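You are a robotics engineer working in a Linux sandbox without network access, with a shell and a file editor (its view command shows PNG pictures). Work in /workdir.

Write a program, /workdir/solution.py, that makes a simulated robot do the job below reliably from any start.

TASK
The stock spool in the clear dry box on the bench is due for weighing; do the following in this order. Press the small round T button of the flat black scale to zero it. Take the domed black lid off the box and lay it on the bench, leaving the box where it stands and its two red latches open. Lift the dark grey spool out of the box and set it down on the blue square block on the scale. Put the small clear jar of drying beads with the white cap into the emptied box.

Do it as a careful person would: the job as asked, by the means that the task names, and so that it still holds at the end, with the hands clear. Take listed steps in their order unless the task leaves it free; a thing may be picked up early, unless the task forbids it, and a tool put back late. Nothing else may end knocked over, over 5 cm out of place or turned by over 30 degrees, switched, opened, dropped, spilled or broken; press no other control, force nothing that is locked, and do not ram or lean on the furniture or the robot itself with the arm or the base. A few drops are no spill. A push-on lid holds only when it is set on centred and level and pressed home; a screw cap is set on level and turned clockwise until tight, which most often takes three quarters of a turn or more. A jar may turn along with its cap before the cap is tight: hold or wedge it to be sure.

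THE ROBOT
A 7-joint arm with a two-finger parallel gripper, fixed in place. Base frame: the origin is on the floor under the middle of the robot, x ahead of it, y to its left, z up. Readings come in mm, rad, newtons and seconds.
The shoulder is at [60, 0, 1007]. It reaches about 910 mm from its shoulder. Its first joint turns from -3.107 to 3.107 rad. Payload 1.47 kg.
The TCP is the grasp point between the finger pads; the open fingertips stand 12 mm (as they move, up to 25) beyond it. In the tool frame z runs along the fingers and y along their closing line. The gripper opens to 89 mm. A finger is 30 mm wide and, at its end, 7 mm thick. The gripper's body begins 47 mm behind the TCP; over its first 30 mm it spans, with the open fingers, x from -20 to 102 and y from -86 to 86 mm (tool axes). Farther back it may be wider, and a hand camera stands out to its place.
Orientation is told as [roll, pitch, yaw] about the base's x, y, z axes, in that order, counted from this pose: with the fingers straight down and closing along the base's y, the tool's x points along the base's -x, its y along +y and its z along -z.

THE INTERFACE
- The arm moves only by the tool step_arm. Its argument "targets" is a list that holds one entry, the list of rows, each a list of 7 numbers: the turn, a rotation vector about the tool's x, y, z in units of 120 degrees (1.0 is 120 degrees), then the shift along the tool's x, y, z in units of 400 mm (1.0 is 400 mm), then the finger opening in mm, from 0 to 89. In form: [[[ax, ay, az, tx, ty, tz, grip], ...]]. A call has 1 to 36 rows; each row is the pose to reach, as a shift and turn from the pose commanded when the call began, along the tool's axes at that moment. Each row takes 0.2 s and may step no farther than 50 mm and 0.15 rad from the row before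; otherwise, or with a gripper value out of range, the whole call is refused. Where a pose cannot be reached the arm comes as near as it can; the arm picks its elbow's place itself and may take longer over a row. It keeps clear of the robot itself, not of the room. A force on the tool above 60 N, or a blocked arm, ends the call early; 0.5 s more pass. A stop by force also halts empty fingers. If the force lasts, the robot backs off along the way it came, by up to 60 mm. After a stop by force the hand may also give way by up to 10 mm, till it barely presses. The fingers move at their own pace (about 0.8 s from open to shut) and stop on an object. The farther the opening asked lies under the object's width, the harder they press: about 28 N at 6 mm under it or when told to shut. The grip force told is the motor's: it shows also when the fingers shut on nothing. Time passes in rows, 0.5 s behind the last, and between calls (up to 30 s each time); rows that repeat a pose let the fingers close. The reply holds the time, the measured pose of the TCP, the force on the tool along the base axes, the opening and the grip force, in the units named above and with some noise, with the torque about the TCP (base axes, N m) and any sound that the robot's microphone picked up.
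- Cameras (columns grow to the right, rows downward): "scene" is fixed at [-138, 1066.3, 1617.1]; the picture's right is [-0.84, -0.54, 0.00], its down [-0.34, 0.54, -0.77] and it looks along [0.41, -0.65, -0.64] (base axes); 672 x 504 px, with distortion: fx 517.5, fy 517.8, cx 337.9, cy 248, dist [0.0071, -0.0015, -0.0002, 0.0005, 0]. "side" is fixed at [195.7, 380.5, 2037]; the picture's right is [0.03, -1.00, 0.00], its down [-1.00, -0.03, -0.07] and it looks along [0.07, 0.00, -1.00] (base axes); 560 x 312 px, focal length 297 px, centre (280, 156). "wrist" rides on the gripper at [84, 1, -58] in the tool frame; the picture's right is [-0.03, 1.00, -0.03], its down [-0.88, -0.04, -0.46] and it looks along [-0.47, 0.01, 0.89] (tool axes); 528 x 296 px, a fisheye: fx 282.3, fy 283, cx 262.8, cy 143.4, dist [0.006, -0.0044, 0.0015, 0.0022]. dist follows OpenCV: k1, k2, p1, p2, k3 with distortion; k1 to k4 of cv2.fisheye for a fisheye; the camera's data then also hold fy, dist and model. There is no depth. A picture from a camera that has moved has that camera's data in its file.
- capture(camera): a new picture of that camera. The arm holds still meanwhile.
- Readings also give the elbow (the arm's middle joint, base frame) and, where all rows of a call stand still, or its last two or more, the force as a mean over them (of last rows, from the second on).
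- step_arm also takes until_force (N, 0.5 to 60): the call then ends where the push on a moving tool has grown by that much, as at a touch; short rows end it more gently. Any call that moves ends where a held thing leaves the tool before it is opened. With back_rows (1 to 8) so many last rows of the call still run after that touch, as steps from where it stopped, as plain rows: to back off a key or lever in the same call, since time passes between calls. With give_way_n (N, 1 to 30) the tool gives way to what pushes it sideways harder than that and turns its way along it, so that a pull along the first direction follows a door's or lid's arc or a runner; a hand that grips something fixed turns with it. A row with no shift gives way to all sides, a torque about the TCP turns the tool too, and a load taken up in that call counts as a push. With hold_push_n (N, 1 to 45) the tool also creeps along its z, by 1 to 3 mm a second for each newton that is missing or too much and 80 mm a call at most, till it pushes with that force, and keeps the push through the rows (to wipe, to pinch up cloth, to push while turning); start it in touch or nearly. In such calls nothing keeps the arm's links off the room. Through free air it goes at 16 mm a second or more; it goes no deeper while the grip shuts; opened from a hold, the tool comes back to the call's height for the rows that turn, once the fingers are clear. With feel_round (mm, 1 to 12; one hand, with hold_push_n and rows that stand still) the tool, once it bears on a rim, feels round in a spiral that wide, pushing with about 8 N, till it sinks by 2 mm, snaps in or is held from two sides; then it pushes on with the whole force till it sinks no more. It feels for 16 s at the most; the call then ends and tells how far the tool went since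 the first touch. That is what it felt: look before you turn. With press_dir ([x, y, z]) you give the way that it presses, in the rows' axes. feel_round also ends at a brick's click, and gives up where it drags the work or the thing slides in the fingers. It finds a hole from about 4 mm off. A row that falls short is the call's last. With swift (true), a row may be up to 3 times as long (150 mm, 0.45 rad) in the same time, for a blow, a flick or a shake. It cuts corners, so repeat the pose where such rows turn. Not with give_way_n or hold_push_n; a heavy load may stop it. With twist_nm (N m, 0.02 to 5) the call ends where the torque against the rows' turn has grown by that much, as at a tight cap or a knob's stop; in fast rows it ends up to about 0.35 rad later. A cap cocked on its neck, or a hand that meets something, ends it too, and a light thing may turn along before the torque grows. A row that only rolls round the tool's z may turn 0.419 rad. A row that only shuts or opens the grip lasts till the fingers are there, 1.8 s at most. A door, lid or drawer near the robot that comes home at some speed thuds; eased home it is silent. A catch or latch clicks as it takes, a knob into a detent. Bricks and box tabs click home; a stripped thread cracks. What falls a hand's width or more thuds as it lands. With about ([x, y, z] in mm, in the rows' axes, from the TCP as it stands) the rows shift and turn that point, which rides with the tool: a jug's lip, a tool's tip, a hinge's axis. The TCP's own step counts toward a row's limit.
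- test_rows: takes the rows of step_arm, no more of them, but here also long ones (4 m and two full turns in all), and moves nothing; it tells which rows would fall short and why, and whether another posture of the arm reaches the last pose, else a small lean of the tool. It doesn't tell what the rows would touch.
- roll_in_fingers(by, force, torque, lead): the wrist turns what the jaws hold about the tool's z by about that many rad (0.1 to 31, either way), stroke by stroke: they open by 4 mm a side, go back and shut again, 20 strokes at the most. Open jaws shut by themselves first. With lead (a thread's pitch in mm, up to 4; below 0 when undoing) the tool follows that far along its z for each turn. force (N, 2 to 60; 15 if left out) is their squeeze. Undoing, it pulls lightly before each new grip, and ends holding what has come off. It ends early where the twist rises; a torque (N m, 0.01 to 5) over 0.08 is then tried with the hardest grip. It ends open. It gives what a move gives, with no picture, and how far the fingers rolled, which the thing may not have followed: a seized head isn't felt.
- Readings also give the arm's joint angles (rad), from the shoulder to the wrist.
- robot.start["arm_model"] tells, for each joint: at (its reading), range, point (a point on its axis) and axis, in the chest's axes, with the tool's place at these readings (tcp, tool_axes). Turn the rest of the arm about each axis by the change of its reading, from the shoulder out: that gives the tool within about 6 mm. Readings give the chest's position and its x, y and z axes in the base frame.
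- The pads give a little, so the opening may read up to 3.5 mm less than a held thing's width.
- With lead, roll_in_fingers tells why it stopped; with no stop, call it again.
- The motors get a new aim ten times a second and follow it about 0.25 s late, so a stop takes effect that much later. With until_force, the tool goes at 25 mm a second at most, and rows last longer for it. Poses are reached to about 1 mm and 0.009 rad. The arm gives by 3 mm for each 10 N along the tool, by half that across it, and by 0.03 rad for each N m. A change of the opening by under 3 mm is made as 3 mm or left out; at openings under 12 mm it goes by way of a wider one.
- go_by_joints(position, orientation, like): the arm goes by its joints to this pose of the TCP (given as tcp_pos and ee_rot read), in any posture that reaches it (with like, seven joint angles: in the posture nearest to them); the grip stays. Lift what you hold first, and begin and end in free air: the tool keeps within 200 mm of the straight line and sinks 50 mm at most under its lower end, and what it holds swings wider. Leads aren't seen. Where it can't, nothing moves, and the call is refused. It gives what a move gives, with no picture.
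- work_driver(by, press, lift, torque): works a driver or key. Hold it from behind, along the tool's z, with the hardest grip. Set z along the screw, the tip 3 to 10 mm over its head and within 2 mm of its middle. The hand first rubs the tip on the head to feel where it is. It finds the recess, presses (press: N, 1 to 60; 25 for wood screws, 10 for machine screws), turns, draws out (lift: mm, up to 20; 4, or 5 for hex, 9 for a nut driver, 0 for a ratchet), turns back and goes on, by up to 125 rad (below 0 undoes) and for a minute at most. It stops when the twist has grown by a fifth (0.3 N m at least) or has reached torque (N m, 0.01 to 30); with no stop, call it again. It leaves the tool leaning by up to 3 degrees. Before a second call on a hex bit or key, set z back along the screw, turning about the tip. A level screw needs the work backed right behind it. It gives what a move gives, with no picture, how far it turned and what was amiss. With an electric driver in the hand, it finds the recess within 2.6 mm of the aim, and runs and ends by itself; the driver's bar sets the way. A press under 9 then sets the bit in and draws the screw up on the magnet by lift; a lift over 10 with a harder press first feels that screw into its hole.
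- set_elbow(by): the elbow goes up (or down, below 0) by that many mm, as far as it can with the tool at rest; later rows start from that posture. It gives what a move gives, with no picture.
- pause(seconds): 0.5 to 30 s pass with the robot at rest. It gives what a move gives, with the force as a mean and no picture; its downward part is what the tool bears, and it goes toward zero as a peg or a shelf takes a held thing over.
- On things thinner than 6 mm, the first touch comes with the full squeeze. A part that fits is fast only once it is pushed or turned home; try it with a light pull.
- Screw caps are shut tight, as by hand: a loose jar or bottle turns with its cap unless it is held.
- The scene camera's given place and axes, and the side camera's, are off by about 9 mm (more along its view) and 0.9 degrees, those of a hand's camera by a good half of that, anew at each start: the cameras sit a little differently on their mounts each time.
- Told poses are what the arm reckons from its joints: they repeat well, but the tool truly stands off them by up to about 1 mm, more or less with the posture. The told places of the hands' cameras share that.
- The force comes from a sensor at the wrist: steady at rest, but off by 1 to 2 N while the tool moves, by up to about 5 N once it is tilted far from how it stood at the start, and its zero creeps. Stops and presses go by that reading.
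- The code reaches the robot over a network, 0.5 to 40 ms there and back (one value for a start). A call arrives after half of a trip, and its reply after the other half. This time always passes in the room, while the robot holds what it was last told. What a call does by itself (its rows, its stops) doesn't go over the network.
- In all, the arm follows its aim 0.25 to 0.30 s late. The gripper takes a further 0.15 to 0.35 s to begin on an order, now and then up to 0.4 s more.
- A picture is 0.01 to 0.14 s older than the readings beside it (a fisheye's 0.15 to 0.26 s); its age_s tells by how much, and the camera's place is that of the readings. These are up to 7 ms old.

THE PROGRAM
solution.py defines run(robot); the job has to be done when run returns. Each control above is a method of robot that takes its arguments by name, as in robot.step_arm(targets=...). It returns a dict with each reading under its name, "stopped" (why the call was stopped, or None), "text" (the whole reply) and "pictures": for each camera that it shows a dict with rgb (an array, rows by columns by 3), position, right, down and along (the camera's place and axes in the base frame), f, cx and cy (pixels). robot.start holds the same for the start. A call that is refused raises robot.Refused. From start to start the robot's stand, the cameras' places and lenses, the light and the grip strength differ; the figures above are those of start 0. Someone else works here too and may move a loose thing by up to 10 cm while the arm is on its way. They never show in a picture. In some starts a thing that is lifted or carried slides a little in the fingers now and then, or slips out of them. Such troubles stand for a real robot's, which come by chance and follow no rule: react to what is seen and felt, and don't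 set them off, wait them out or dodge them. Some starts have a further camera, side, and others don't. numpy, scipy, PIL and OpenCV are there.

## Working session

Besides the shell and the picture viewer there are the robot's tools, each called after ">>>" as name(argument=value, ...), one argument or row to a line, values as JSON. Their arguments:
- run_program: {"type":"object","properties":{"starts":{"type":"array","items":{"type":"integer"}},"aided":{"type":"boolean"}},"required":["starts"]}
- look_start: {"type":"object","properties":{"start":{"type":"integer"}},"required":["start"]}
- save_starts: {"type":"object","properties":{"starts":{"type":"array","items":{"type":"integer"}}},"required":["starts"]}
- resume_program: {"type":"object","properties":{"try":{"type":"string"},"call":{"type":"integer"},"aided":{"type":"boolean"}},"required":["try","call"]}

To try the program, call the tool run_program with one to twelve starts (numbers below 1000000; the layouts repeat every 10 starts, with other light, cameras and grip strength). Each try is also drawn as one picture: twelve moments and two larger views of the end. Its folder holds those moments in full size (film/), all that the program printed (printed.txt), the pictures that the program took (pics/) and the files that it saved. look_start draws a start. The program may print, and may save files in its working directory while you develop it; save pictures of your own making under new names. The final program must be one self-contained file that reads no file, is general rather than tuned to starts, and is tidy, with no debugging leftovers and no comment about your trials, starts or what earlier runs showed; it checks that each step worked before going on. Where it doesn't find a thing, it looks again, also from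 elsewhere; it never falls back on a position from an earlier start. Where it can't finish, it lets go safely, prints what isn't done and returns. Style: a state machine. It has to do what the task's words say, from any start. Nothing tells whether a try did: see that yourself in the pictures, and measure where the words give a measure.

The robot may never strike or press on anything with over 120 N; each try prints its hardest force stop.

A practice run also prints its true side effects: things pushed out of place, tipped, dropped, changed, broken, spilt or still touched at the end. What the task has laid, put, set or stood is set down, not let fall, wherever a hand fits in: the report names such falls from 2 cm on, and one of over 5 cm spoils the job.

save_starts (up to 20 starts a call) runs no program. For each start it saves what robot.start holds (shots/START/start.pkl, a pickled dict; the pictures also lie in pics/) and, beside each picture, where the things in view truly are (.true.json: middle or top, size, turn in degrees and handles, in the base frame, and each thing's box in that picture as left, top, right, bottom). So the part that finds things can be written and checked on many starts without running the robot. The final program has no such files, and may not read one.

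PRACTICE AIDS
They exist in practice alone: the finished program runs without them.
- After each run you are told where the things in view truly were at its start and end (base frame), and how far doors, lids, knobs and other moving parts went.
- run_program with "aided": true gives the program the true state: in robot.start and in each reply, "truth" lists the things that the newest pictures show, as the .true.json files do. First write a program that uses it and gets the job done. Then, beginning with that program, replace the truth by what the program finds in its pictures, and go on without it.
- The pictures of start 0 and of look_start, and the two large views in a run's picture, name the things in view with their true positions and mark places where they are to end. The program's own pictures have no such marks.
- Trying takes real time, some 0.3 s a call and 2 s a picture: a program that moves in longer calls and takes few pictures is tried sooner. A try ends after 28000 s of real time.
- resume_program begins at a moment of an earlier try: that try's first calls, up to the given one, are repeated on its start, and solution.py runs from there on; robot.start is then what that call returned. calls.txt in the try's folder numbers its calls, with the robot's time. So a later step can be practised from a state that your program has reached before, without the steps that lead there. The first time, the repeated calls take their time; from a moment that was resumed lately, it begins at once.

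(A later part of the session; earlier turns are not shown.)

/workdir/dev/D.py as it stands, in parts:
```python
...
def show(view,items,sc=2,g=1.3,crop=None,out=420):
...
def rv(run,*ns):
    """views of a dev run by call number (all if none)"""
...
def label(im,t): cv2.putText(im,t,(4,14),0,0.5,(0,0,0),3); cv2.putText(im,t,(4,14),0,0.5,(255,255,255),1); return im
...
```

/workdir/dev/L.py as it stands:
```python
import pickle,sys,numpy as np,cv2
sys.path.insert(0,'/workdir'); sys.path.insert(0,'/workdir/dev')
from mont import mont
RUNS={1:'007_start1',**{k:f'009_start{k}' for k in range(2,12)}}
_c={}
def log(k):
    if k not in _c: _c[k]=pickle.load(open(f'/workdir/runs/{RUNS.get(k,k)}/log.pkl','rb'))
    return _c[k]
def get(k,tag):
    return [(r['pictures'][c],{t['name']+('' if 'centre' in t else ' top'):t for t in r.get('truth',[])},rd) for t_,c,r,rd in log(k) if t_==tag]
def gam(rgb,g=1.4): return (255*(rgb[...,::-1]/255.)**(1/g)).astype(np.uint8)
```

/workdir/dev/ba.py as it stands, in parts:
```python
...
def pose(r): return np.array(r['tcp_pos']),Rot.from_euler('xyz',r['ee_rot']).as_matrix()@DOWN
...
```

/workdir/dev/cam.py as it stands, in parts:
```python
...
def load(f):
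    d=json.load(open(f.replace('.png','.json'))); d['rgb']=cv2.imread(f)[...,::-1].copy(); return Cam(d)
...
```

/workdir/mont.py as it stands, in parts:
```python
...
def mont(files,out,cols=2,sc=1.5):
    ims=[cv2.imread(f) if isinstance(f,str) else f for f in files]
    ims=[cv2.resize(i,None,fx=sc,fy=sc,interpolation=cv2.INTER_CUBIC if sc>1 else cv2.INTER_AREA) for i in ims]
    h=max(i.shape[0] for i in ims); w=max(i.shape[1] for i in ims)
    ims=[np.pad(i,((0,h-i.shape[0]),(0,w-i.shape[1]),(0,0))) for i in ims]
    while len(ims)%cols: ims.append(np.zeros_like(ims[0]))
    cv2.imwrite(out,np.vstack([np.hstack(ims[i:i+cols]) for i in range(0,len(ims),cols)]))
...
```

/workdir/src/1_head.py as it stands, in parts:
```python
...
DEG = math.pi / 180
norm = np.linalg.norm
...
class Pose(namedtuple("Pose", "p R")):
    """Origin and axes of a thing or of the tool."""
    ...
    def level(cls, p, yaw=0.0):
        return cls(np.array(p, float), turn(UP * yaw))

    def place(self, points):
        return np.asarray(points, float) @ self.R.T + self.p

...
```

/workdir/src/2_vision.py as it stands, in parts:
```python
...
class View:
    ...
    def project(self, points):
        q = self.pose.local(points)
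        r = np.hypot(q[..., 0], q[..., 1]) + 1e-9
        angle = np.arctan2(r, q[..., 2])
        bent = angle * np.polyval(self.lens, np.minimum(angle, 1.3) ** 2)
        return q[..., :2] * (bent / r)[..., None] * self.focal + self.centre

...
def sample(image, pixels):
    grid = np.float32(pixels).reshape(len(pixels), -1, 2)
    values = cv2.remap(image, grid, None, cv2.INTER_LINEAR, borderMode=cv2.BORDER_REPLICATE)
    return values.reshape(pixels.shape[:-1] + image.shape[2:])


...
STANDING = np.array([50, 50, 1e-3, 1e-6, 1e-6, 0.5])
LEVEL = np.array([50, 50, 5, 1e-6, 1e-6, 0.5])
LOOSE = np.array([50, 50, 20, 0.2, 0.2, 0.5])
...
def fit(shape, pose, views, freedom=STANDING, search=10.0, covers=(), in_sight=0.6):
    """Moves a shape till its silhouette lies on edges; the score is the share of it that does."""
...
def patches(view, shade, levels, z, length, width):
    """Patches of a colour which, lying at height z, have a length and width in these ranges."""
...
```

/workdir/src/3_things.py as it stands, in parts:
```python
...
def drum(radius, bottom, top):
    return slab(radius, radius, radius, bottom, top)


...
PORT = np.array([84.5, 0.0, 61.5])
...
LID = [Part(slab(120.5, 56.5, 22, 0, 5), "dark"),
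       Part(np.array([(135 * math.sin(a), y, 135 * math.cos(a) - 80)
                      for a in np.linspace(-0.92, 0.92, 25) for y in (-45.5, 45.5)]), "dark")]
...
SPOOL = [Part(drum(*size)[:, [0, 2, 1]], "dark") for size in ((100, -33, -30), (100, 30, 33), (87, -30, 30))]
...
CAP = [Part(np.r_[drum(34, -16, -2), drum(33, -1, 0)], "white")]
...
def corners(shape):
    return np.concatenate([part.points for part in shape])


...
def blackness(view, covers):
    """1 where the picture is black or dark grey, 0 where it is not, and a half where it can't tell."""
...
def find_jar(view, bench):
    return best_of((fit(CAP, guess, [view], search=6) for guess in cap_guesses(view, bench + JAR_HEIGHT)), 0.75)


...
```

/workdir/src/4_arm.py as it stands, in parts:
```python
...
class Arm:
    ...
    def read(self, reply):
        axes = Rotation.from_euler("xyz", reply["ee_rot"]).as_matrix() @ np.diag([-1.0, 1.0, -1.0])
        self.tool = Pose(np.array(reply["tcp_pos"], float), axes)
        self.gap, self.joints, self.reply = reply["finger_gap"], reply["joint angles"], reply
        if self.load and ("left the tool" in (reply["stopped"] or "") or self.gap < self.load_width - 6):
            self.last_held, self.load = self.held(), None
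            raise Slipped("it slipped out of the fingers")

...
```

>>> run_program(
  starts=[24,25,26,27,28,29,30,31,32,33],
  aided=true,
)

```text
start 24: the program ran to its end; ended at 228 s after 139 calls; force stops 0; side effects: none; picture: runs/021_start24/film.png
truly, at the start (base frame, mm): kitchen scale tare button middle [581.0, 161.0, 860.0], slid to -0.0 (shut 0.0, open 2.0); rear dry box middle [302.0, 619.0, 928.0], turned -47.0 degrees; filament spool middle [302.0, 619.0, 949.0], turned 43.0 degrees; weighing riser top [628.0, 286.0, 889.0], turned 112.0 degrees; desiccant jar middle [96.0, 768.0, 905.0], turned -47.0 degrees
truly, at the end (base frame, mm): kitchen scale tare button middle [581.0, 161.0, 860.0], slid to -0.0 (shut 0.0, open 2.0); rear dry box middle [301.0, 617.0, 928.0], turned -47.0 degrees; filament spool middle [633.0, 291.0, 989.0], turned -137.0 degrees; weighing riser top [628.0, 286.0, 889.0], turned 112.0 degrees; desiccant jar middle [305.0, 622.0, 912.0], turned -1.0 degrees; rear dry box left latch middle [247.0, 675.0, 1021.0], turned to 60.0 degrees (shut 0.0, open 60.0); rear dry box right latch middle [355.0, 559.0, 1021.0], turned to 60.0 degrees (shut 0.0, open 60.0); jar lid middle [309.0, 627.0, 972.0], turned -1.0 degrees; rear dry box lid middle [436.0, 430.0, 870.0], turned -47.0 degrees; printed clip middle [487.0, 588.0, 849.0], turned -171.0 degrees; nail brush middle [381.0, 827.0, 858.0], turned -139.0 degrees; sanding block middle [498.0, 744.0, 856.0], turned -34.0 degrees
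truly, parts that move: kitchen scale tare button slides from 0 (shut) to 2 (open) mm: -0 at the start, -0 to 1.2 on the way, -0 at the end; rear dry box right latch turns from 0 (shut) to 60 (open) degrees: 60 at the start, 60 to 60 on the way, 60 at the end; rear dry box left latch turns from 0 (shut) to 60 (open) degrees: 60 at the start, 60 to 60 on the way, 60 at the end; tool drawer slides from 0 (shut) to 380 (open) mm: 67 at the start, 67 to 67 on the way, 67 at the end; spares drawer slides from 0 (shut) to 380 (open) mm: 0 at the start, 0 to 0 on the way, 0 at the end; dryer heat dial turns from -50 (shut) to 50 (open) degrees: -50 at the start, -50 to -50 on the way, -50 at the end
smooth

start 25: the program ran to its end; ended at 233 s after 145 calls; force stops 0; side effects: none; picture: runs/021_start25/film.png
truly, at the start (base frame, mm): kitchen scale tare button middle [629.0, 50.0, 864.0], slid to -0.0 (shut 0.0, open 2.0); rear dry box middle [365.0, 516.0, 932.0], turned -49.0 degrees; filament spool middle [365.0, 516.0, 953.0], turned 41.0 degrees; weighing riser top [679.0, 181.0, 893.0], turned -48.0 degrees; desiccant jar middle [164.0, 672.0, 909.0], turned -49.0 degrees; rear dry box top [365.0, 516.0, 855.0], turned -49.0 degrees; rear dry box right latch middle [417.0, 456.0, 1025.0], turned to 60.0 degrees (shut 0.0, open 60.0); rear dry box lid middle [365.0, 516.0, 1048.0], turned -49.0 degrees
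truly, at the end (base frame, mm): kitchen scale tare button middle [629.0, 50.0, 864.0], slid to -0.0 (shut 0.0, open 2.0); rear dry box middle [366.0, 516.0, 932.0], turned -49.0 degrees; filament spool middle [676.0, 176.0, 993.0], turned 40.0 degrees; weighing riser top [679.0, 181.0, 893.0], turned -47.0 degrees; desiccant jar middle [367.0, 515.0, 921.0], turned 0.0 degrees; rear dry box left latch middle [314.0, 576.0, 1025.0], turned to 60.0 degrees (shut 0.0, open 60.0); rear dry box right latch middle [418.0, 456.0, 1025.0], turned to 60.0 degrees (shut 0.0, open 60.0); jar lid middle [367.0, 515.0, 981.0], turned 0.0 degrees; rear dry box lid middle [508.0, 335.0, 874.0], turned -49.0 degrees; sanding block middle [530.0, 632.0, 860.0], turned 13.0 degrees; printed clip middle [601.0, 550.0, 853.0], turned -172.0 degrees; sponge middle [324.0, 794.0, 862.0]; nail brush middle [433.0, 778.0, 862.0], turned -85.0 degrees
truly, parts that move: kitchen scale tare button slides from 0 (shut) to 2 (open) mm: -0 at the start, -0 to 2 on the way, -0 at the end; rear dry box right latch turns from 0 (shut) to 60 (open) degrees: 60 at the start, 60 to 60 on the way, 60 at the end; rear dry box left latch turns from 0 (shut) to 60 (open) degrees: 60 at the start, 60 to 60 on the way, 60 at the end; tool drawer slides from 0 (shut) to 380 (open) mm: 0 at the start, 0 to 0 on the way, 0 at the end; spares drawer slides from 0 (shut) to 380 (open) mm: 0 at the start, 0 to 0 on the way, 0 at the end
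smooth

start 26: the program ran to its end; ended at 224 s after 142 calls; force stops 0; side effects: none; picture: runs/021_start26/film.png
truly, at the start (base frame, mm): kitchen scale tare button middle [640.0, 185.0, 874.0], slid to -0.0 (shut 0.0, open 2.0); rear dry box middle [318.0, 613.0, 942.0], turned -42.0 degrees; filament spool middle [318.0, 613.0, 963.0], turned 49.0 degrees; weighing riser top [683.0, 307.0, 903.0], turned 90.0 degrees; desiccant jar middle [98.0, 742.0, 919.0], turned -42.0 degrees; rear dry box lid middle [318.0, 613.0, 1058.0], turned -42.0 degrees; rear dry box right latch middle [377.0, 560.0, 1035.0], turned to 60.0 degrees (shut 0.0, open 60.0)
truly, at the end (base frame, mm): kitchen scale tare button middle [640.0, 185.0, 874.0], slid to -0.0 (shut 0.0, open 2.0); rear dry box middle [320.0, 611.0, 942.0], turned -42.0 degrees; filament spool middle [681.0, 303.0, 1003.0], turned 48.0 degrees; weighing riser top [683.0, 307.0, 903.0], turned 90.0 degrees; desiccant jar middle [319.0, 611.0, 930.0], turned 9.0 degrees; rear dry box right latch middle [379.0, 558.0, 1035.0], turned to 60.0 degrees (shut 0.0, open 60.0); rear dry box left latch middle [260.0, 664.0, 1035.0], turned to 60.0 degrees (shut 0.0, open 60.0); jar lid middle [319.0, 611.0, 990.0], turned 9.0 degrees; rear dry box lid middle [484.0, 453.0, 884.0], turned -42.0 degrees; printed clip middle [515.0, 665.0, 863.0], turned -17.0 degrees; sanding block middle [466.0, 749.0, 870.0], turned 20.0 degrees; nail brush middle [411.0, 822.0, 872.0], turned -137.0 degrees
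truly, parts that move: kitchen scale tare button slides from 0 (shut) to 2 (open) mm: -0 at the start, -0 to -0 on the way, -0 at the end; rear dry box right latch turns from 0 (shut) to 60 (open) degrees: 60 at the start, 60 to 60 on the way, 60 at the end; rear dry box left latch turns from 0 (shut) to 60 (open) degrees: 60 at the start, 60 to 60 on the way, 60 at the end; tool drawer slides from 0 (shut) to 380 (open) mm: 0 at the start, 0 to 0 on the way, 0 at the end; spares drawer slides from 0 (shut) to 380 (open) mm: 0 at the start, 0 to 0 on the way, 0 at the end; dryer heat dial turns from -50 (shut) to 50 (open) degrees: -50 at the start, -50 to -50 on the way, -50 at the end
smooth

start 27: the program ran to its end; ended at 351 s after 221 calls; force stops 0; side effects: none; picture: runs/021_start27/film.png
truly, at the start (base frame, mm): kitchen scale tare button middle [635.0, 170.0, 875.0], slid to -0.0 (shut 0.0, open 2.0); rear dry box middle [305.0, 592.0, 943.0], turned -41.0 degrees; filament spool middle [305.0, 592.0, 963.0], turned 50.0 degrees; weighing riser top [652.0, 300.0, 903.0], turned -144.0 degrees; desiccant jar middle [83.0, 717.0, 920.0], turned -41.0 degrees; rear dry box top [305.0, 592.0, 866.0], turned -41.0 degrees; rear dry box right latch middle [365.0, 540.0, 1036.0], turned to 60.0 degrees (shut 0.0, open 60.0); rear dry box lid middle [305.0, 592.0, 1059.0], turned -41.0 degrees; rear dry box left latch middle [245.0, 644.0, 1036.0], turned to 60.0 degrees (shut 0.0, open 60.0)
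truly, at the end (base frame, mm): kitchen scale tare button middle [635.0, 170.0, 875.0], slid to -0.0 (shut 0.0, open 2.0); rear dry box middle [306.0, 590.0, 943.0], turned -41.0 degrees; filament spool middle [669.0, 273.0, 1004.0], turned 49.0 degrees; weighing riser top [673.0, 277.0, 903.0], turned -142.0 degrees; desiccant jar middle [307.0, 590.0, 931.0], turned 10.0 degrees; rear dry box left latch middle [246.0, 642.0, 1036.0], turned to 60.0 degrees (shut 0.0, open 60.0); rear dry box right latch middle [366.0, 538.0, 1036.0], turned to 60.0 degrees (shut 0.0, open 60.0); jar lid middle [307.0, 590.0, 991.0], turned 10.0 degrees; rear dry box lid middle [484.0, 452.0, 884.0], turned -174.0 degrees; nail brush middle [345.0, 789.0, 873.0], turned -128.0 degrees; sanding block middle [480.0, 703.0, 871.0], turned 55.0 degrees; printed clip middle [545.0, 615.0, 864.0], turned 126.0 degrees
truly, parts that move: kitchen scale tare button slides from 0 (shut) to 2 (open) mm: -0 at the start, -0 to 1.9 on the way, -0 at the end; rear dry box right latch turns from 0 (shut) to 60 (open) degrees: 60 at the start, 60 to 60 on the way, 60 at the end; rear dry box left latch turns from 0 (shut) to 60 (open) degrees: 60 at the start, 60 to 60 on the way, 60 at the end; dryer heat dial turns from -50 (shut) to 50 (open) degrees: -50 at the start, -50 to -50 on the way, -50 at the end
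TROUBLE lay_lid Slipped('it slipped out of the fingers') | TROUBLE find_lid Trouble('the lid was not found')

start 28: the program ran to its end; ended at 228 s after 139 calls; force stops 0; side effects: none; picture: runs/021_start28/film.png
truly, at the start (base frame, mm): kitchen scale tare button middle [546.0, 225.0, 879.0], slid to -0.0 (shut 0.0, open 2.0); rear dry box middle [208.0, 640.0, 946.0], turned -39.0 degrees; filament spool middle [208.0, 640.0, 967.0], turned 51.0 degrees; weighing riser top [563.0, 347.0, 907.0], turned -94.0 degrees; desiccant jar middle [-17.0, 761.0, 923.0], turned -39.0 degrees; rear dry box top [208.0, 640.0, 869.0], turned -39.0 degrees
truly, at the end (base frame, mm): kitchen scale tare button middle [546.0, 225.0, 879.0], slid to -0.0 (shut 0.0, open 2.0); rear dry box middle [210.0, 639.0, 946.0], turned -40.0 degrees; filament spool middle [561.0, 342.0, 1007.0], turned 50.0 degrees; weighing riser top [563.0, 347.0, 907.0], turned -94.0 degrees; desiccant jar middle [205.0, 635.0, 930.0], turned 6.0 degrees; rear dry box left latch middle [149.0, 690.0, 1039.0], turned to 60.0 degrees (shut 0.0, open 60.0); rear dry box right latch middle [271.0, 589.0, 1039.0], turned to 60.0 degrees (shut 0.0, open 60.0); jar lid middle [200.0, 630.0, 990.0], turned 6.0 degrees; rear dry box lid middle [379.0, 486.0, 888.0], turned -39.0 degrees; printed clip middle [407.0, 697.0, 867.0], turned 169.0 degrees; sanding block middle [348.0, 803.0, 874.0], turned 25.0 degrees; nail brush middle [266.0, 913.0, 876.0], turned -125.0 degrees; sponge middle [147.0, 939.0, 876.0]
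truly, parts that move: kitchen scale tare button slides from 0 (shut) to 2 (open) mm: -0 at the start, -0 to 0.2 on the way, -0 at the end; rear dry box right latch turns from 0 (shut) to 60 (open) degrees: 60 at the start, 60 to 60 on the way, 60 at the end; rear dry box left latch turns from 0 (shut) to 60 (open) degrees: 60 at the start, 60 to 60 on the way, 60 at the end; tool drawer slides from 0 (shut) to 380 (open) mm: 43.9 at the start, 43.9 to 43.9 on the way, 43.9 at the end; spares drawer slides from 0 (shut) to 380 (open) mm: 0 at the start, 0 to 0 on the way, 0 at the end; dryer heat dial turns from -50 (shut) to 50 (open) degrees: -50 at the start, -50 to -50 on the way, -50 at the end
smooth

start 29: the program ran to its end; ended at 241 s after 152 calls; force stops 0; side effects: none; picture: runs/021_start29/film.png
truly, at the start (base frame, mm): kitchen scale tare button middle [591.0, 130.0, 867.0], slid to -0.0 (shut 0.0, open 2.0); rear dry box middle [330.0, 598.0, 935.0], turned -49.0 degrees; filament spool middle [330.0, 598.0, 956.0], turned 41.0 degrees; weighing riser top [642.0, 254.0, 895.0], turned -91.0 degrees; desiccant jar middle [129.0, 755.0, 912.0], turned -49.0 degrees
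truly, at the end (base frame, mm): kitchen scale tare button middle [592.0, 130.0, 867.0], slid to -0.0 (shut 0.0, open 2.0); rear dry box middle [330.0, 598.0, 935.0], turned -49.0 degrees; filament spool middle [637.0, 250.0, 996.0], turned 41.0 degrees; weighing riser top [642.0, 253.0, 895.0], turned -91.0 degrees; desiccant jar middle [330.0, 597.0, 923.0], turned -3.0 degrees; rear dry box left latch middle [278.0, 658.0, 1028.0], turned to 60.0 degrees (shut 0.0, open 60.0); rear dry box right latch middle [382.0, 538.0, 1028.0], turned to 60.0 degrees (shut 0.0, open 60.0); jar lid middle [329.0, 598.0, 983.0], turned -3.0 degrees; rear dry box lid middle [472.0, 417.0, 876.0], turned -49.0 degrees; printed clip middle [521.0, 574.0, 856.0], turned 180.0 degrees; sanding block middle [519.0, 678.0, 863.0], turned -18.0 degrees; nail brush middle [456.0, 805.0, 865.0], turned -143.0 degrees
truly, parts that move: kitchen scale tare button slides from 0 (shut) to 2 (open) mm: -0 at the start, -0 to -0 on the way, -0 at the end; rear dry box left latch turns from 0 (shut) to 60 (open) degrees: 60 at the start, 60 to 60 on the way, 60 at the end; rear dry box right latch turns from 0 (shut) to 60 (open) degrees: 60 at the start, 60 to 60 on the way, 60 at the end; tool drawer slides from 0 (shut) to 380 (open) mm: 41.1 at the start, 41.1 to 41.1 on the way, 41.1 at the end; spares drawer slides from 0 (shut) to 380 (open) mm: 0 at the start, 0 to 0 on the way, 0 at the end; dryer heat dial turns from -50 (shut) to 50 (open) degrees: -50 at the start, -50 to -50 on the way, -50 at the end; dryer start key slides from 0 (shut) to 2 (open) mm: -0 at the start, -0 to -0 on the way, -0 at the end
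smooth

start 30: the program ran to its end; ended at 233 s after 149 calls; force stops 0; side effects: none; picture: runs/021_start30/film.png
truly, at the start (base frame, mm): kitchen scale tare button middle [568.0, 154.0, 872.0], slid to -0.0 (shut 0.0, open 2.0); rear dry box middle [242.0, 579.0, 940.0], turned -41.0 degrees; filament spool middle [242.0, 579.0, 961.0], turned 49.0 degrees; weighing riser top [599.0, 290.0, 901.0], turned -63.0 degrees; desiccant jar middle [21.0, 705.0, 917.0], turned -41.0 degrees; rear dry box top [242.0, 579.0, 863.0], turned -41.0 degrees; rear dry box right latch middle [302.0, 527.0, 1033.0], turned to 60.0 degrees (shut 0.0, open 60.0); rear dry box lid middle [242.0, 579.0, 1056.0], turned -41.0 degrees; rear dry box left latch middle [182.0, 631.0, 1033.0], turned to 60.0 degrees (shut 0.0, open 60.0)
truly, at the end (base frame, mm): kitchen scale tare button middle [568.0, 154.0, 872.0], slid to -0.0 (shut 0.0, open 2.0); rear dry box middle [243.0, 577.0, 940.0], turned -41.0 degrees; filament spool middle [596.0, 284.0, 1001.0], turned 49.0 degrees; weighing riser top [599.0, 290.0, 901.0], turned -63.0 degrees; desiccant jar middle [238.0, 573.0, 924.0], turned 5.0 degrees; rear dry box left latch middle [183.0, 630.0, 1033.0], turned to 60.0 degrees (shut 0.0, open 60.0); rear dry box right latch middle [303.0, 525.0, 1033.0], turned to 60.0 degrees (shut 0.0, open 60.0); jar lid middle [233.0, 568.0, 984.0], turned 5.0 degrees; rear dry box lid middle [409.0, 420.0, 882.0], turned -41.0 degrees; sanding block middle [406.0, 721.0, 868.0], turned -22.0 degrees; nail brush middle [306.0, 824.0, 870.0], turned -105.0 degrees; printed clip middle [491.0, 616.0, 861.0], turned 153.0 degrees; sponge middle [164.0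, 856.0, 869.0]
truly, parts that move: kitchen scale tare button slides from 0 (shut) to 2 (open) mm: -0 at the start, -0 to 1.9 on the way, -0 at the end; rear dry box right latch turns from 0 (shut) to 60 (open) degrees: 60 at the start, 60 to 60 on the way, 60 at the end; rear dry box left latch turns from 0 (shut) to 60 (open) degrees: 60 at the start, 60 to 60 on the way, 60 at the end; tool drawer slides from 0 (shut) to 380 (open) mm: 36.1 at the start, 36.1 to 36.1 on the way, 36.1 at the end; spares drawer slides from 0 (shut) to 380 (open) mm: 0 at the start, 0 to 0 on the way, 0 at the end; dryer heat dial turns from -50 (shut) to 50 (open) degrees: -50 at the start, -50 to -50 on the way, -50 at the end
smooth

start 31: the program ran to its end; ended at 221 s after 135 calls; force stops 0; side effects: none; picture: runs/021_start31/film.png
truly, at the start (base frame, mm): kitchen scale tare button middle [545.0, 60.0, 867.0], slid to -0.0 (shut 0.0, open 2.0); rear dry box middle [304.0, 538.0, 935.0], turned -52.0 degrees; filament spool middle [304.0, 538.0, 956.0], turned 39.0 degrees; weighing riser top [604.0, 148.0, 896.0], turned -42.0 degrees; desiccant jar middle [110.0, 703.0, 912.0], turned -52.0 degrees; rear dry box top [304.0, 538.0, 858.0], turned -52.0 degrees; weighing riser middle [604.0, 148.0, 881.0], turned -38.0 degrees; kitchen scale middle [579.0, 156.0, 857.0], turned -52.0 degrees
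truly, at the end (base frame, mm): kitchen scale tare button middle [545.0, 60.0, 867.0], slid to -0.0 (shut 0.0, open 2.0); rear dry box middle [304.0, 537.0, 935.0], turned -52.0 degrees; filament spool middle [598.0, 142.0, 996.0], turned 38.0 degrees; weighing riser top [604.0, 148.0, 896.0], turned -42.0 degrees; desiccant jar middle [308.0, 541.0, 919.0], turned -10.0 degrees; rear dry box left latch middle [254.0, 599.0, 1028.0], turned to 60.0 degrees (shut 0.0, open 60.0); rear dry box right latch middle [353.0, 475.0, 1028.0], turned to 60.0 degrees (shut 0.0, open 60.0); jar lid middle [313.0, 546.0, 979.0], turned -10.0 degrees; rear dry box lid middle [437.0, 350.0, 877.0], turned -52.0 degrees; printed clip middle [509.0, 526.0, 856.0], turned 111.0 degrees; sanding block middle [520.0, 639.0, 863.0], turned -14.0 degrees; nail brush middle [441.0, 767.0, 865.0], turned -75.0 degrees; sponge middle [313.0, 817.0, 864.0]
truly, parts that move: kitchen scale tare button slides from 0 (shut) to 2 (open) mm: -0 at the start, -0 to 0.9 on the way, -0 at the end; rear dry box right latch turns from 0 (shut) to 60 (open) degrees: 60 at the start, 60 to 60 on the way, 60 at the end; rear dry box left latch turns from 0 (shut) to 60 (open) degrees: 60 at the start, 60 to 60 on the way, 60 at the end; tool drawer slides from 0 (shut) to 380 (open) mm: 27.5 at the start, 27.5 to 27.5 on the way, 27.5 at the end; dryer heat dial turns from -50 (shut) to 50 (open) degrees: -50 at the start, -50 to -50 on the way, -50 at the end
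smooth

start 32: the program ran to its end; ended at 480 s after 340 calls; force stops 0; side effects: none; picture: runs/021_start32/film.png
truly, at the start (base frame, mm): kitchen scale tare button middle [589.0, 100.0, 874.0], slid to -0.0 (shut 0.0, open 2.0); rear dry box middle [319.0, 562.0, 942.0], turned -48.0 degrees; filament spool middle [319.0, 562.0, 962.0], turned 42.0 degrees; weighing riser top [643.0, 222.0, 902.0], turned 15.0 degrees; desiccant jar middle [115.0, 716.0, 919.0], turned -48.0 degrees; rear dry box top [319.0, 562.0, 865.0], turned -48.0 degrees; rear dry box left latch middle [266.0, 622.0, 1035.0], turned to 60.0 degrees (shut 0.0, open 60.0); rear dry box lid middle [319.0, 562.0, 1058.0], turned -48.0 degrees; jar lid middle [115.0, 716.0, 979.0], turned -48.0 degrees; rear dry box right latch middle [372.0, 503.0, 1035.0], turned to 60.0 degrees (shut 0.0, open 60.0)
truly, at the end (base frame, mm): kitchen scale tare button middle [589.0, 100.0, 874.0], slid to -0.0 (shut 0.0, open 2.0); rear dry box middle [321.0, 561.0, 942.0], turned -49.0 degrees; filament spool middle [639.0, 219.0, 1003.0], turned 41.0 degrees; weighing riser top [643.0, 222.0, 902.0], turned 15.0 degrees; desiccant jar middle [316.0, 557.0, 926.0], turned -2.0 degrees; rear dry box right latch middle [374.0, 502.0, 1035.0], turned to 60.0 degrees (shut 0.0, open 60.0); rear dry box left latch middle [269.0, 621.0, 1035.0], turned to 60.0 degrees (shut 0.0, open 60.0); jar lid middle [312.0, 552.0, 985.0], turned -2.0 degrees; rear dry box lid middle [459.0, 377.0, 883.0], turned -48.0 degrees; printed clip middle [521.0, 606.0, 863.0], turned 163.0 degrees; nail brush middle [359.0, 770.0, 872.0], turned -43.0 degrees; sanding block middle [494.0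, 685.0, 870.0], turned 2.0 degrees; sponge middle [277.0, 846.0, 871.0]; job card middle [635.0, 465.0, 865.0], turned -43.0 degrees
truly, parts that move: kitchen scale tare button slides from 0 (shut) to 2 (open) mm: -0 at the start, -0 to 1.2 on the way, -0 at the end; rear dry box left latch turns from 0 (shut) to 60 (open) degrees: 60 at the start, 60 to 60 on the way, 60 at the end; rear dry box right latch turns from 0 (shut) to 60 (open) degrees: 60 at the start, 60 to 60 on the way, 60 at the end; tool drawer slides from 0 (shut) to 380 (open) mm: 0 at the start, 0 to 0 on the way, 0 at the end; spares drawer slides from 0 (shut) to 380 (open) mm: 0 at the start, 0 to 0 on the way, 0 at the end; dryer heat dial turns from -50 (shut) to 50 (open) degrees: -50 at the start, -50 to -50 on the way, -50 at the end
Not done: putting the jar into the box (it is no longer where it was seen).
TROUBLE grip_lid Trouble("the lid's port was not seen") | TROUBLE grip_lid Trouble("the lid's port was not seen") | TROUBLE grip_lid Trouble("the lid's port was not seen") | TROUBLE find_spool Trouble('the spool was not found') | TROUBLE grip_jar Trouble('it is no longer where it was seen') | TROUBLE grip_jar Trouble('it is no longer where it was seen') | TROUBLE grip_jar Trouble('it is no longer where it was seen') | TROUBLE grip_jar Trouble('it is no longer where it was seen') | TROUBLE grip_jar Trouble('it is no longer where it was seen')

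start 33: the program ran to its end; ended at 215 s after 136 calls; force stops 0; side effects: none; picture: runs/021_start33/film.png
truly, at the start (base frame, mm): kitchen scale tare button middle [598.0, 102.0, 866.0], slid to -0.0 (shut 0.0, open 2.0); rear dry box middle [303.0, 549.0, 934.0], turned -45.0 degrees; filament spool middle [303.0, 549.0, 954.0], turned 45.0 degrees; weighing riser top [642.0, 231.0, 894.0], turned 98.0 degrees; desiccant jar middle [92.0, 691.0, 911.0], turned -45.0 degrees; rear dry box right latch middle [359.0, 493.0, 1026.0], turned to 60.0 degrees (shut 0.0, open 60.0); rear dry box lid middle [303.0, 549.0, 1050.0], turned -45.0 degrees; rear dry box left latch middle [248.0, 606.0, 1026.0], turned to 60.0 degrees (shut 0.0, open 60.0)
truly, at the end (base frame, mm): kitchen scale tare button middle [598.0, 102.0, 866.0], slid to -0.0 (shut 0.0, open 2.0); rear dry box middle [304.0, 548.0, 934.0], turned -45.0 degrees; filament spool middle [637.0, 224.0, 995.0], turned 45.0 degrees; weighing riser top [641.0, 231.0, 894.0], turned 98.0 degrees; desiccant jar middle [308.0, 553.0, 917.0], turned 1.0 degrees; rear dry box left latch middle [248.0, 604.0, 1026.0], turned to 60.0 degrees (shut 0.0, open 60.0); rear dry box right latch middle [360.0, 491.0, 1026.0], turned to 60.0 degrees (shut 0.0, open 60.0); jar lid middle [311.0, 559.0, 977.0], turned 1.0 degrees; rear dry box lid middle [460.0, 380.0, 875.0], turned -45.0 degrees; printed clip middle [512.0, 547.0, 855.0], turned -18.0 degrees; sanding block middle [512.0, 653.0, 862.0], turned -29.0 degrees; sponge middle [247.0, 824.0, 863.0]; nail brush middle [420.0, 794.0, 864.0], turned -114.0 degrees
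truly, parts that move: kitchen scale tare button slides from 0 (shut) to 2 (open) mm: -0 at the start, -0 to -0 on the way, -0 at the end; rear dry box right latch turns from 0 (shut) to 60 (open) degrees: 60 at the start, 59.9 to 60 on the way, 60 at the end; rear dry box left latch turns from 0 (shut) to 60 (open) degrees: 60 at the start, 60 to 60 on the way, 60 at the end; tool drawer slides from 0 (shut) to 380 (open) mm: 0 at the start, 0 to 0 on the way, 0 at the end; spares drawer slides from 0 (shut) to 380 (open) mm: 65.1 at the start, 65.1 to 65.1 on the way, 65.1 at the end; dryer heat dial turns from -50 (shut) to 50 (open) degrees: -50 at the start, -50 to -50 on the way, -50 at the end
smooth
```

```bash
cd /workdir && cat dev/D.py; grep -E "STATE|TROUBLE" runs/021_start32/trace.txt | tr '\n' ';' | cut -c1-1800; echo; grep -E "block moved|scale moved|TROUBLE" -B1 runs/021_start27/trace.txt | cut -c1-250
```

```text
# offline data access for the solution's vision
import sys,glob,types,pickle,os,time
sys.path.insert(0,'/workdir/dev')
from L import *
exec(''.join(open(f).read() for f in sorted(glob.glob('/workdir/src/*.py'))))
def toolpose(r): return Pose(np.array(r['tcp_pos']),Rotation.from_euler('xyz',r['ee_rot']).as_matrix()@np.diag([-1.,1,-1]))
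CAL=pickle.load(open('/workdir/dev/cal.pkl','rb')) if os.path.exists('/workdir/dev/cal.pkl') else {}
def views(k,*tags):
    out=[]
    for tag in tags:
        for p,T,r in get(k,tag):
            if p.get('model')!='fisheye': continue
            v=View(p,toolpose(r),r['finger_gap'],CAL[k][0] if k in CAL else np.zeros(6)); v.T=T; v.tag=tag; out.append(v)
    return out
def truth(k,tag=None):
    T={}
    for t_,c,r,rd in log(k):
        for src in (rd,r):
            T.update({t['name']+('' if 'centre' in t else ' top'):t for t in src.get('truth',[])})
        if t_==(tag or 'scale'): break
    return T
def show(view,items,sc=2,g=1.3,crop=None,out=420):
    im=gam(view.rgb,g).copy(); im[view.clear()==0]=im[view.clear()==0]*0.7+np.array([0,0,70])
    if crop is not None:
        P,half=crop; q=view.project(P); h=half/norm(P-view.pose.p)*view.focal[0]; sc=out/(2*h); off=out/2-sc*q; size=(out,out)
    else: off=np.array([.5*sc-.5]*2); size=(int(im.shape[1]*sc),int(im.shape[0]*sc))
    im=cv2.warpAffine(im,np.array([[sc,0,off[0]],[0,sc,off[1]]]),size,flags=cv2.INTER_CUBIC)
    for shape,pose in items:
        if pose is None: continue
        for part,w,px,n,_ in visible_outlines(view,shape,pose,()):
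            for q in px*sc+off: cv2.circle(im,tuple(int(x) for x in np.round(q*16)),14,(0,255,0),-1,cv2.LINE_AA,4)
    return im
def rv(run,*ns):
    """views of a dev run by call number (all if none)"""
    e,m=pickle.load(open(f'/workdir/runs/{run}/cal.pkl','rb')); out=[]; T={}
    for tag,c,r,rd in log(run):
        for src in (rd,r): T.update({t['name']+('' if 'centre' in t else ' top'):t for t in src.get('truth') or []})
        n=int(tag.split(':')[1])
        if c=='wrist' and (not ns or n in ns or tag.split(':')[0] in ns):
            v=View(r['pictures'][c],toolpose(rd),rd['finger_gap'],e); v.T=dict(T); v.tag=tag; v.n=n; v.z=m[0,2] if m is not None else None; v.rd=rd; out.append(v)
    return out
def label(im,t): cv2.putText(im,t,(4,14),0,0.5,(0,0,0),3); cv2.putText(im,t,(4,14),0,0.5,(255,255,255),1); return im
def sheet(run,*ns,cols=3,sc=1.0): mont([label(gam(v.rgb,1.2).copy(),v.tag) for v in rv(run,*ns)],'/workdir/v/m.png',cols,sc)
STATE survey;STATE press_tare;STATE check_zero;STATE find_lid;STATE grip_lid;TROUBLE grip_lid Trouble("the lid's port was not seen");STATE find_lid;STATE grip_lid;TROUBLE grip_lid Trouble("the lid's port was not seen");STATE find_lid;STATE grip_lid;TROUBLE grip_lid Trouble("the lid's port was not seen");STATE find_lid;STATE grip_lid;STATE lay_lid;STATE find_lid;STATE find_spool;STATE grip_spool;STATE set_spool;STATE find_spool;TROUBLE find_spool Trouble('the spool was not found');STATE find_spool;STATE find_jar;STATE grip_jar;TROUBLE grip_jar Trouble('it is no longer where it was seen');STATE find_jar;STATE grip_jar;TROUBLE grip_jar Trouble('it is no longer where it was seen');STATE find_jar;STATE grip_jar;TROUBLE grip_jar Trouble('it is no longer where it was seen');STATE find_jar;STATE grip_jar;TROUBLE grip_jar Trouble('it is no longer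 where it was seen');STATE find_jar;STATE grip_jar;TROUBLE grip_jar Trouble('it is no longer where it was seen');STATE find_jar;STATE grip_jar;STATE stow_jar;STATE withdraw;

   65 97.7 [ 489  539 1142] st 517 F [-0.4, 0.6, -0.3] g 0.0  row 10: the held thing left the tool; t    [lid in hand [-203.  102.  148.] tilt 179]
TROUBLE lay_lid Slipped('it slipped out of the fingers')
STATE find_lid
   66 100.4 [ 478  277 1275] st 627 F [0.2, 0.1, -0.3] g 88.9      <lid moved [-3. 15. -7.] tilt 179.0> <block moved [ 20. -23.   0.] tilt 0.0>
--
   154 look
TROUBLE find_lid Trouble('the lid was not found')
```

```bash
cd /workdir && cat > /tmp/a.py <<'E'
exec(open('/workdir/dev/D.py').read())
vs=rv('021_start32'); print([v.tag for v in vs]); print(vs[0].z, pickle.load(open('runs/021_start32/cal.pkl','rb'))[0])
g=[v for v in vs if v.tag.startswith('grip_lid')]; j=[v for v in vs if v.tag.startswith('grip_jar')]; s=[v for v in vs if v.tag.startswith('find_spool')]
mont([label(gam(v.rgb,1.0).copy(),v.tag) for v in g[:2]+g[-2:]+s[2:4]+j[:1]+j[-1:]+[vs[2]]],'v/m.png',3,1.0)
E
python3 /tmp/a.py
```

```text
['survey:3', 'survey:6', 'survey:9', 'survey:12', 'survey:15', 'survey:18', 'survey:21', 'survey:24', 'survey:27', 'press_tare:33', 'press_tare:36', 'check_zero:41', 'check_zero:45', 'find_lid:51', 'find_lid:54', 'find_lid:57', 'grip_lid:60', 'grip_lid:63', 'find_lid:66', 'find_lid:69', 'grip_lid:72', 'grip_lid:75', 'find_lid:81', 'find_lid:84', 'grip_lid:87', 'grip_lid:90', 'find_lid:96', 'find_lid:99', 'grip_lid:102', 'find_lid:117', 'find_lid:120', 'find_spool:123', 'find_spool:126', 'grip_spool:129', 'set_spool:136', 'find_spool:145', 'find_spool:148', 'find_spool:151', 'find_spool:154', 'find_spool:157', 'find_spool:160', 'find_spool:166', 'find_spool:169', 'find_spool:172', 'find_spool:175',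 'find_spool:178', 'find_spool:181', 'find_spool:184', 'find_spool:187', 'find_spool:190', 'find_spool:193', 'find_spool:199', 'find_spool:202', 'find_spool:205', 'find_spool:208', 'find_spool:211', 'find_spool:214', 'find_spool:217', 'find_spool:220', 'find_spool:223', 'find_spool:226', 'find_spool:229', 'find_spool:235', 'find_spool:238', 'find_spool:241', 'find_spool:244', 'find_spool:247', 'find_spool:250', 'find_spool:256', 'find_jar:260', 'find_jar:263', 'grip_jar:266', 'find_jar:271', 'find_jar:274', 'grip_jar:277', 'find_jar:282', 'find_jar:285', 'grip_jar:288', 'find_jar:293', 'find_jar:296', 'grip_jar:299', 'find_jar:304', 'find_jar:307', 'grip_jar:310', 'find_jar:315', 'find_jar:318', 'grip_jar:321', 'stow_jar:330', 'stow_jar:331']
855.3902436595595 [ 2.64146161e+00  3.05597160e+00  8.91145462e+00  3.09101281e-03
  8.25873745e-04 -7.54933919e-03]
```

View /workdir/v/m.png

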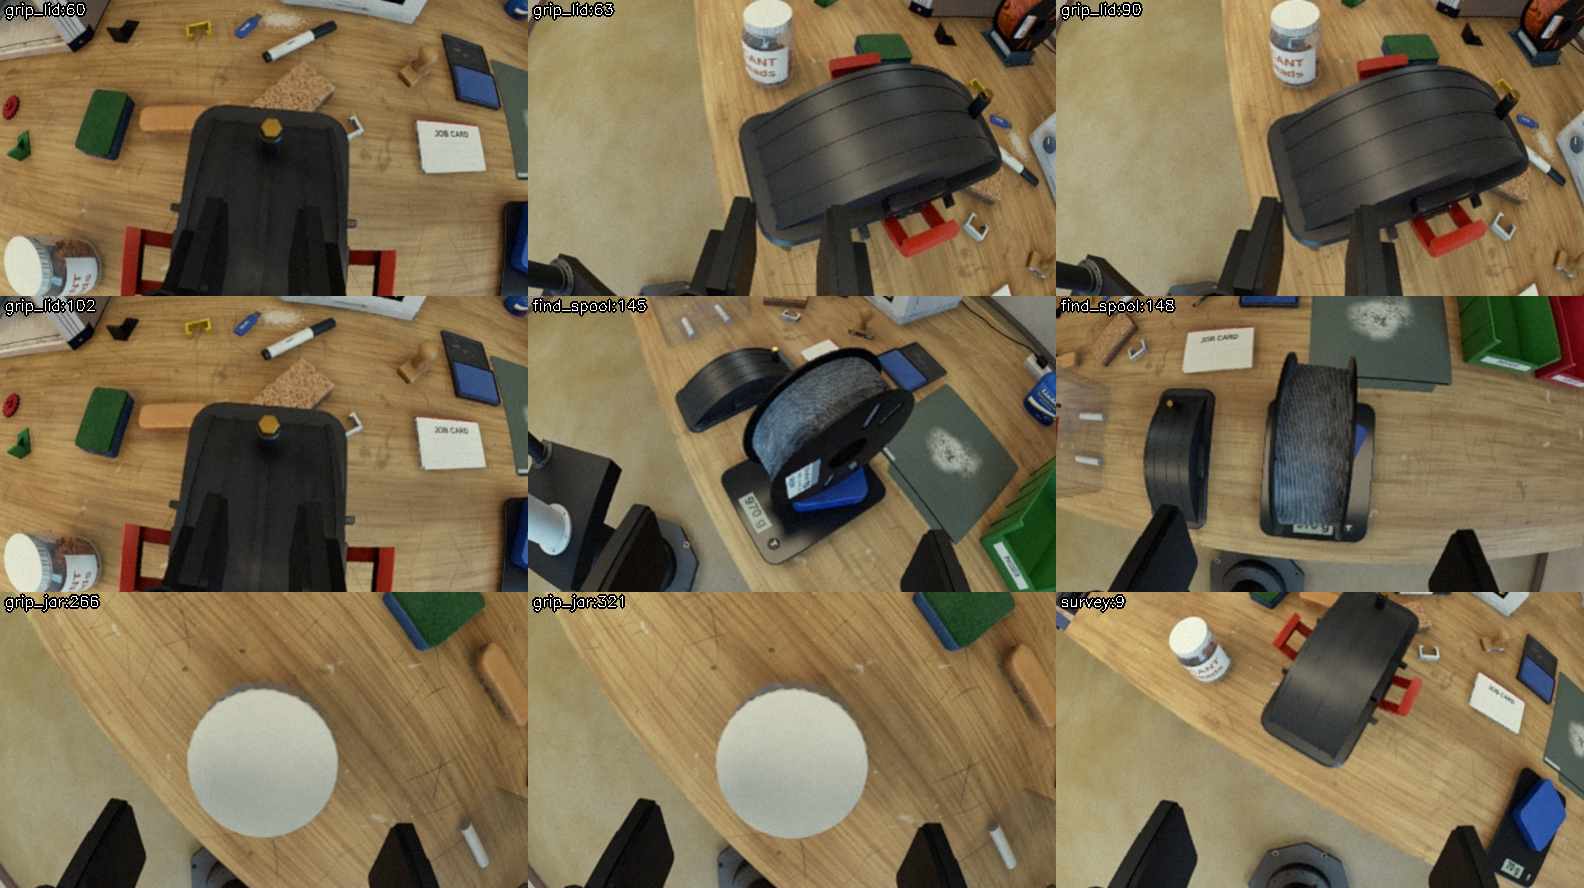

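```bash
cd /workdir && cat > /tmp/a.py <<'E'
exec(open('/workdir/dev/D.py').read())
np.set_printoptions(precision=1,suppress=True)
vs={v.n:v for v in rv('021_start32')}
v=vs[60]; T=v.T
for k in ('rear dry box lid','jar lid','filament spool','desiccant jar','rear dry box'): print(vs[266].T.get(k))
t=T['rear dry box lid']; lid=Pose.level(np.array(t['centre'])-[0,0,29],42*DEG); print(t)
near=lid.place(PORT)
shade=v.shade('brass')
for patch in patches(v,'brass',range(25,170,12),near[2],(3,30),(3,30)):
    if norm(patch.p-near)<30:
        inner, outer = (sample(shade, v.project(patch.p + drum(r, 0, 0))) for r in (2, 13))
        print(patch.p-near,patch.length,patch.width,inner.mean(),np.percentile(outer,85))
ims=[show(v,[(LID,lid)],sc=1.5)]
v=vs[266]; c=np.array(v.T['jar lid']['centre']); jar=find_jar(vs[263],v.z); print(jar.p,c, v.z+132)
f=fit(CAP,jar,[v],STANDING,12,(),0.25); print(f.score,f.pose.p); ims.append(show(v,[(CAP,f.pose)],sc=1.5))
f=fit(CAP,jar,[v],LEVEL,12,(),0.25); print(f.score,f.pose.p)
t=vs[148].T['filament spool']; sp=Pose.level(t['centre'],41*DEG)
for n in (145,148): ims.append(show(vs[n],[(SPOOL,sp)],sc=1.5))
f=fit(SPOOL,sp,[vs[145],vs[148]],LOOSE,8); print(f.score,f.pose.p,sp.p)
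for n in (145,148):
    b=blackness(vs[n],[]); pts=sp.place(corners(SPOOL)); print(sample(b,vs[n].project(.7*pts+.3*pts.mean(0))).mean())
    ims.append(cv2.resize(cv2.cvtColor(np.uint8(b*255),cv2.COLOR_GRAY2BGR),None,fx=1.5,fy=1.5))
mont(ims,'v/m.png',2,1.0)
E
python3 /tmp/a.py
```

```text
{'name': 'rear dry box lid', 'centre': [459.0, 377.0, 883.0], 'size': [112.0, 240.0, 57.0], 'yaw': -48.0, 'tilt': 0, 'foot_top_z': [855.0, 912.0]}
{'name': 'jar lid', 'centre': [115.0, 716.0, 979.0], 'size': [68.0, 68.0, 15.0], 'yaw': -48.0, 'tilt': 0, 'foot_top_z': [971.0, 986.0]}
{'name': 'filament spool', 'centre': [639.0, 219.0, 1003.0], 'size': [200.0, 200.0, 66.0], 'yaw': 41.0, 'tilt': 90, 'foot_top_z': [897.0, 1109.0]}
{'name': 'desiccant jar', 'centre': [115.0, 716.0, 919.0], 'size': [80.0, 80.0, 128.0], 'yaw': -48.0, 'tilt': 0, 'foot_top_z': [855.0, 983.0]}
{'name': 'rear dry box', 'centre': [319.0, 562.0, 942.0], 'size': [134.0, 234.0, 174.0], 'yaw': -49.0, 'tilt': 0, 'foot_top_z': [855.0, 1029.0]}
{'name': 'rear dry box lid', 'centre': [319.0, 562.0, 1058.0], 'size': [112.0, 240.0, 57.0], 'yaw': -48.0, 'tilt': 0, 'foot_top_z': [1029.0, 1086.0]}
[ 1.  -2.8  0. ] 12.40994930267334 11.371280670166016 138.59808 92.690254
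[13.5 10.   0. ] 5.996609687805176 5.343632698059082 108.19627 108.26731
[22.   8.3  0. ] 9.072172164916992 4.898445129394531 109.46225 108.12883
[ 1.1 -3.4  0. ] 6.551280498504639 5.927201271057129 139.00835 83.85416
[116.8 713.9 987.4] [115. 716. 979.] 987.3902436595595
0.5414012738853503 [116.9 714.3 987.4]
1.0 [117.1 714.1 984.8]
0.6047357926221336 [ 638.6  218.5 1001.1] [ 639.  219. 1003.]
0.94690436
0.99522287
```

View /workdir/v/m.png

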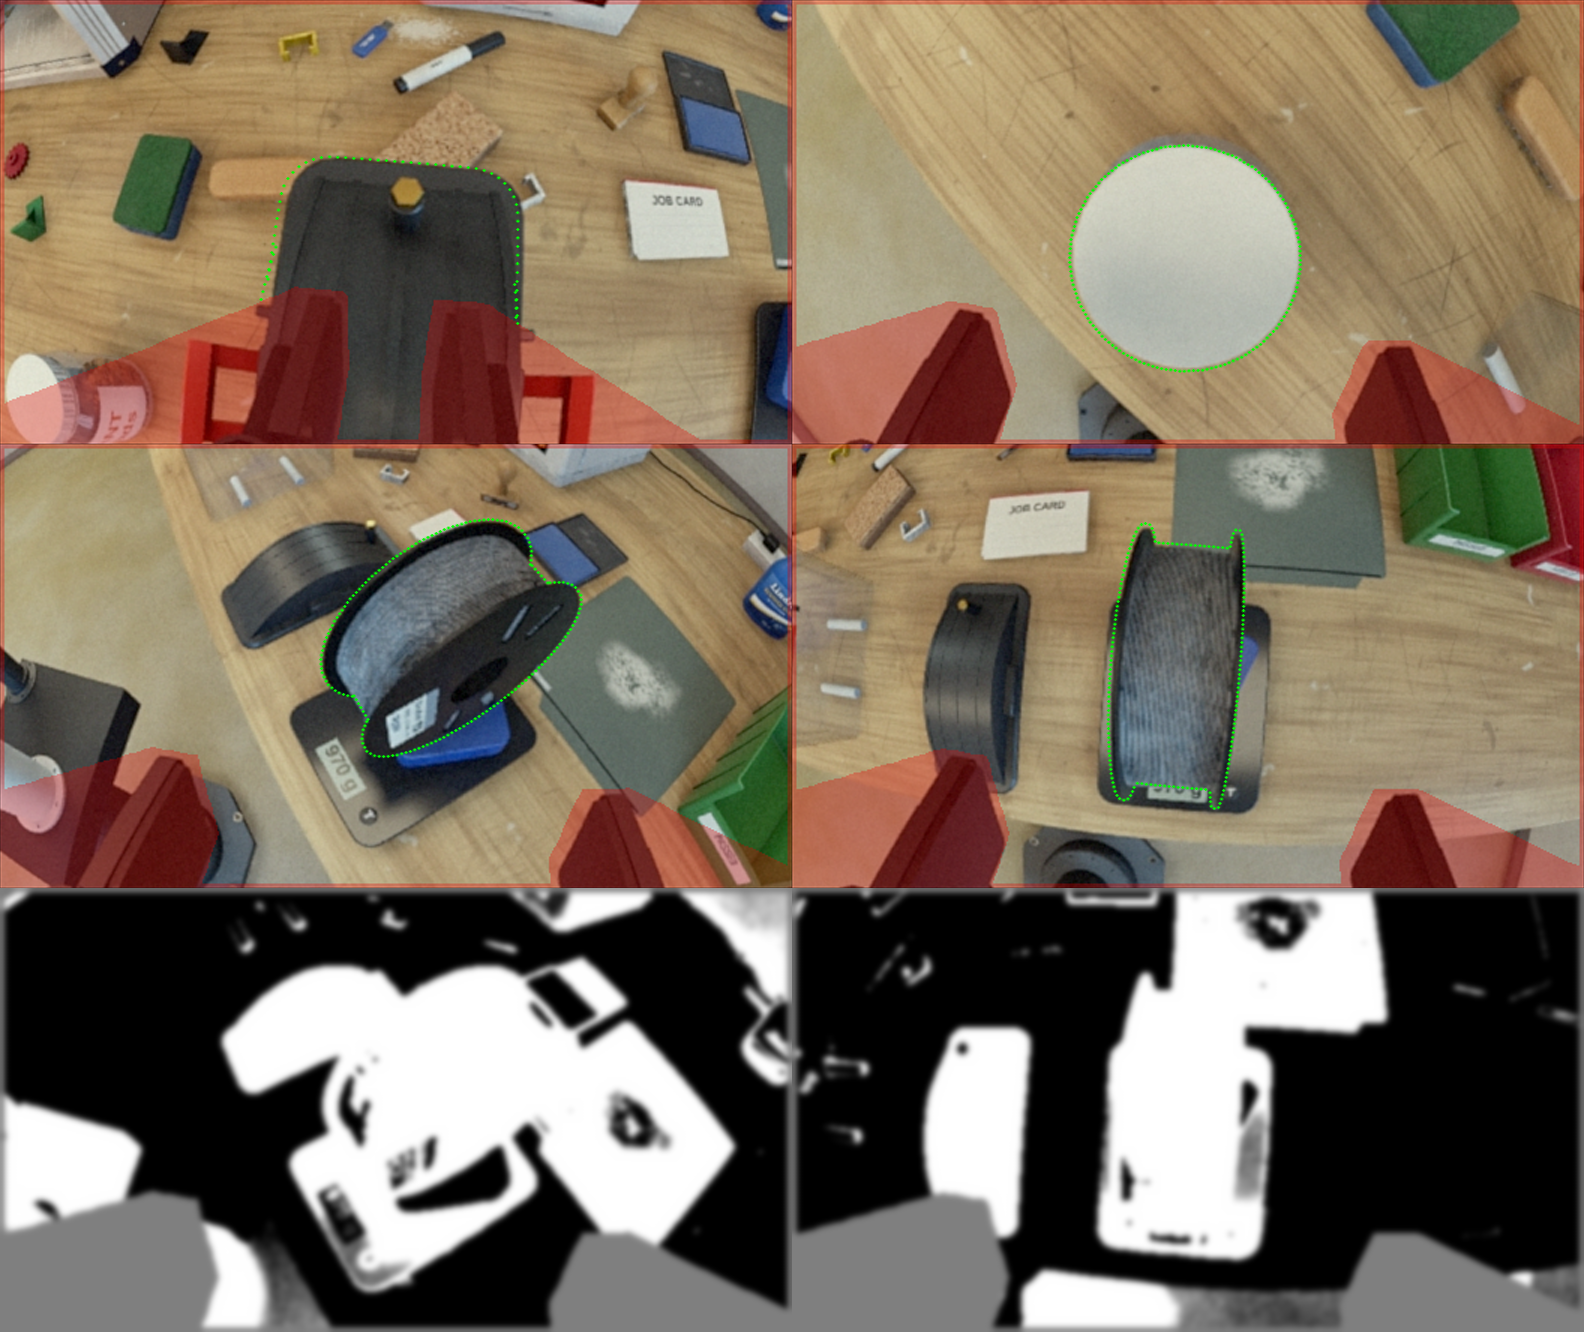

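```bash
cd /workdir && grep -E "STATE|TROUBLE|look" runs/021_start27/trace.txt | tr '\n' ';' | sed 's/  */ /g; s/ look//g' | cut -c1-900; cat > /tmp/a.py <<'E'
exec(open('/workdir/dev/D.py').read())
vs=[v for v in rv('021_start27') if 'lid' in v.tag and v.n>65]
mont([label(gam(v.rgb,1.1).copy(),v.tag) for v in vs[:12]],'v/m.png',3,1.0)
E
python3 /tmp/a.py
```

```text
STATE survey; 4; 7; 10; 13; 16; 20; 23; 26; 29;STATE press_tare; 33; 36;STATE check_zero; 41;STATE find_lid; 50; 53; 56;STATE grip_lid; 59;STATE lay_lid;TROUBLE lay_lid Slipped('it slipped out of the fingers');STATE find_lid; 68; 71; 74; 77; 80; 83; 86;STATE grip_upset_lid;STATE lay_lid;STATE find_lid; 103; 106; 109; 112; 115; 118; 124; 127; 130; 133; 136; 139; 142; 145; 148; 151; 154;TROUBLE find_lid Trouble('the lid was not found');STATE find_lid; 157; 160;STATE find_spool; 163; 166;STATE grip_spool; 169;STATE set_spool; 176; 178;STATE find_spool; 187; 190;STATE find_jar; 194; 197;STATE grip_jar; 200;STATE stow_jar; 209; 210;STATE find_jar; 221;STATE withdraw;
```

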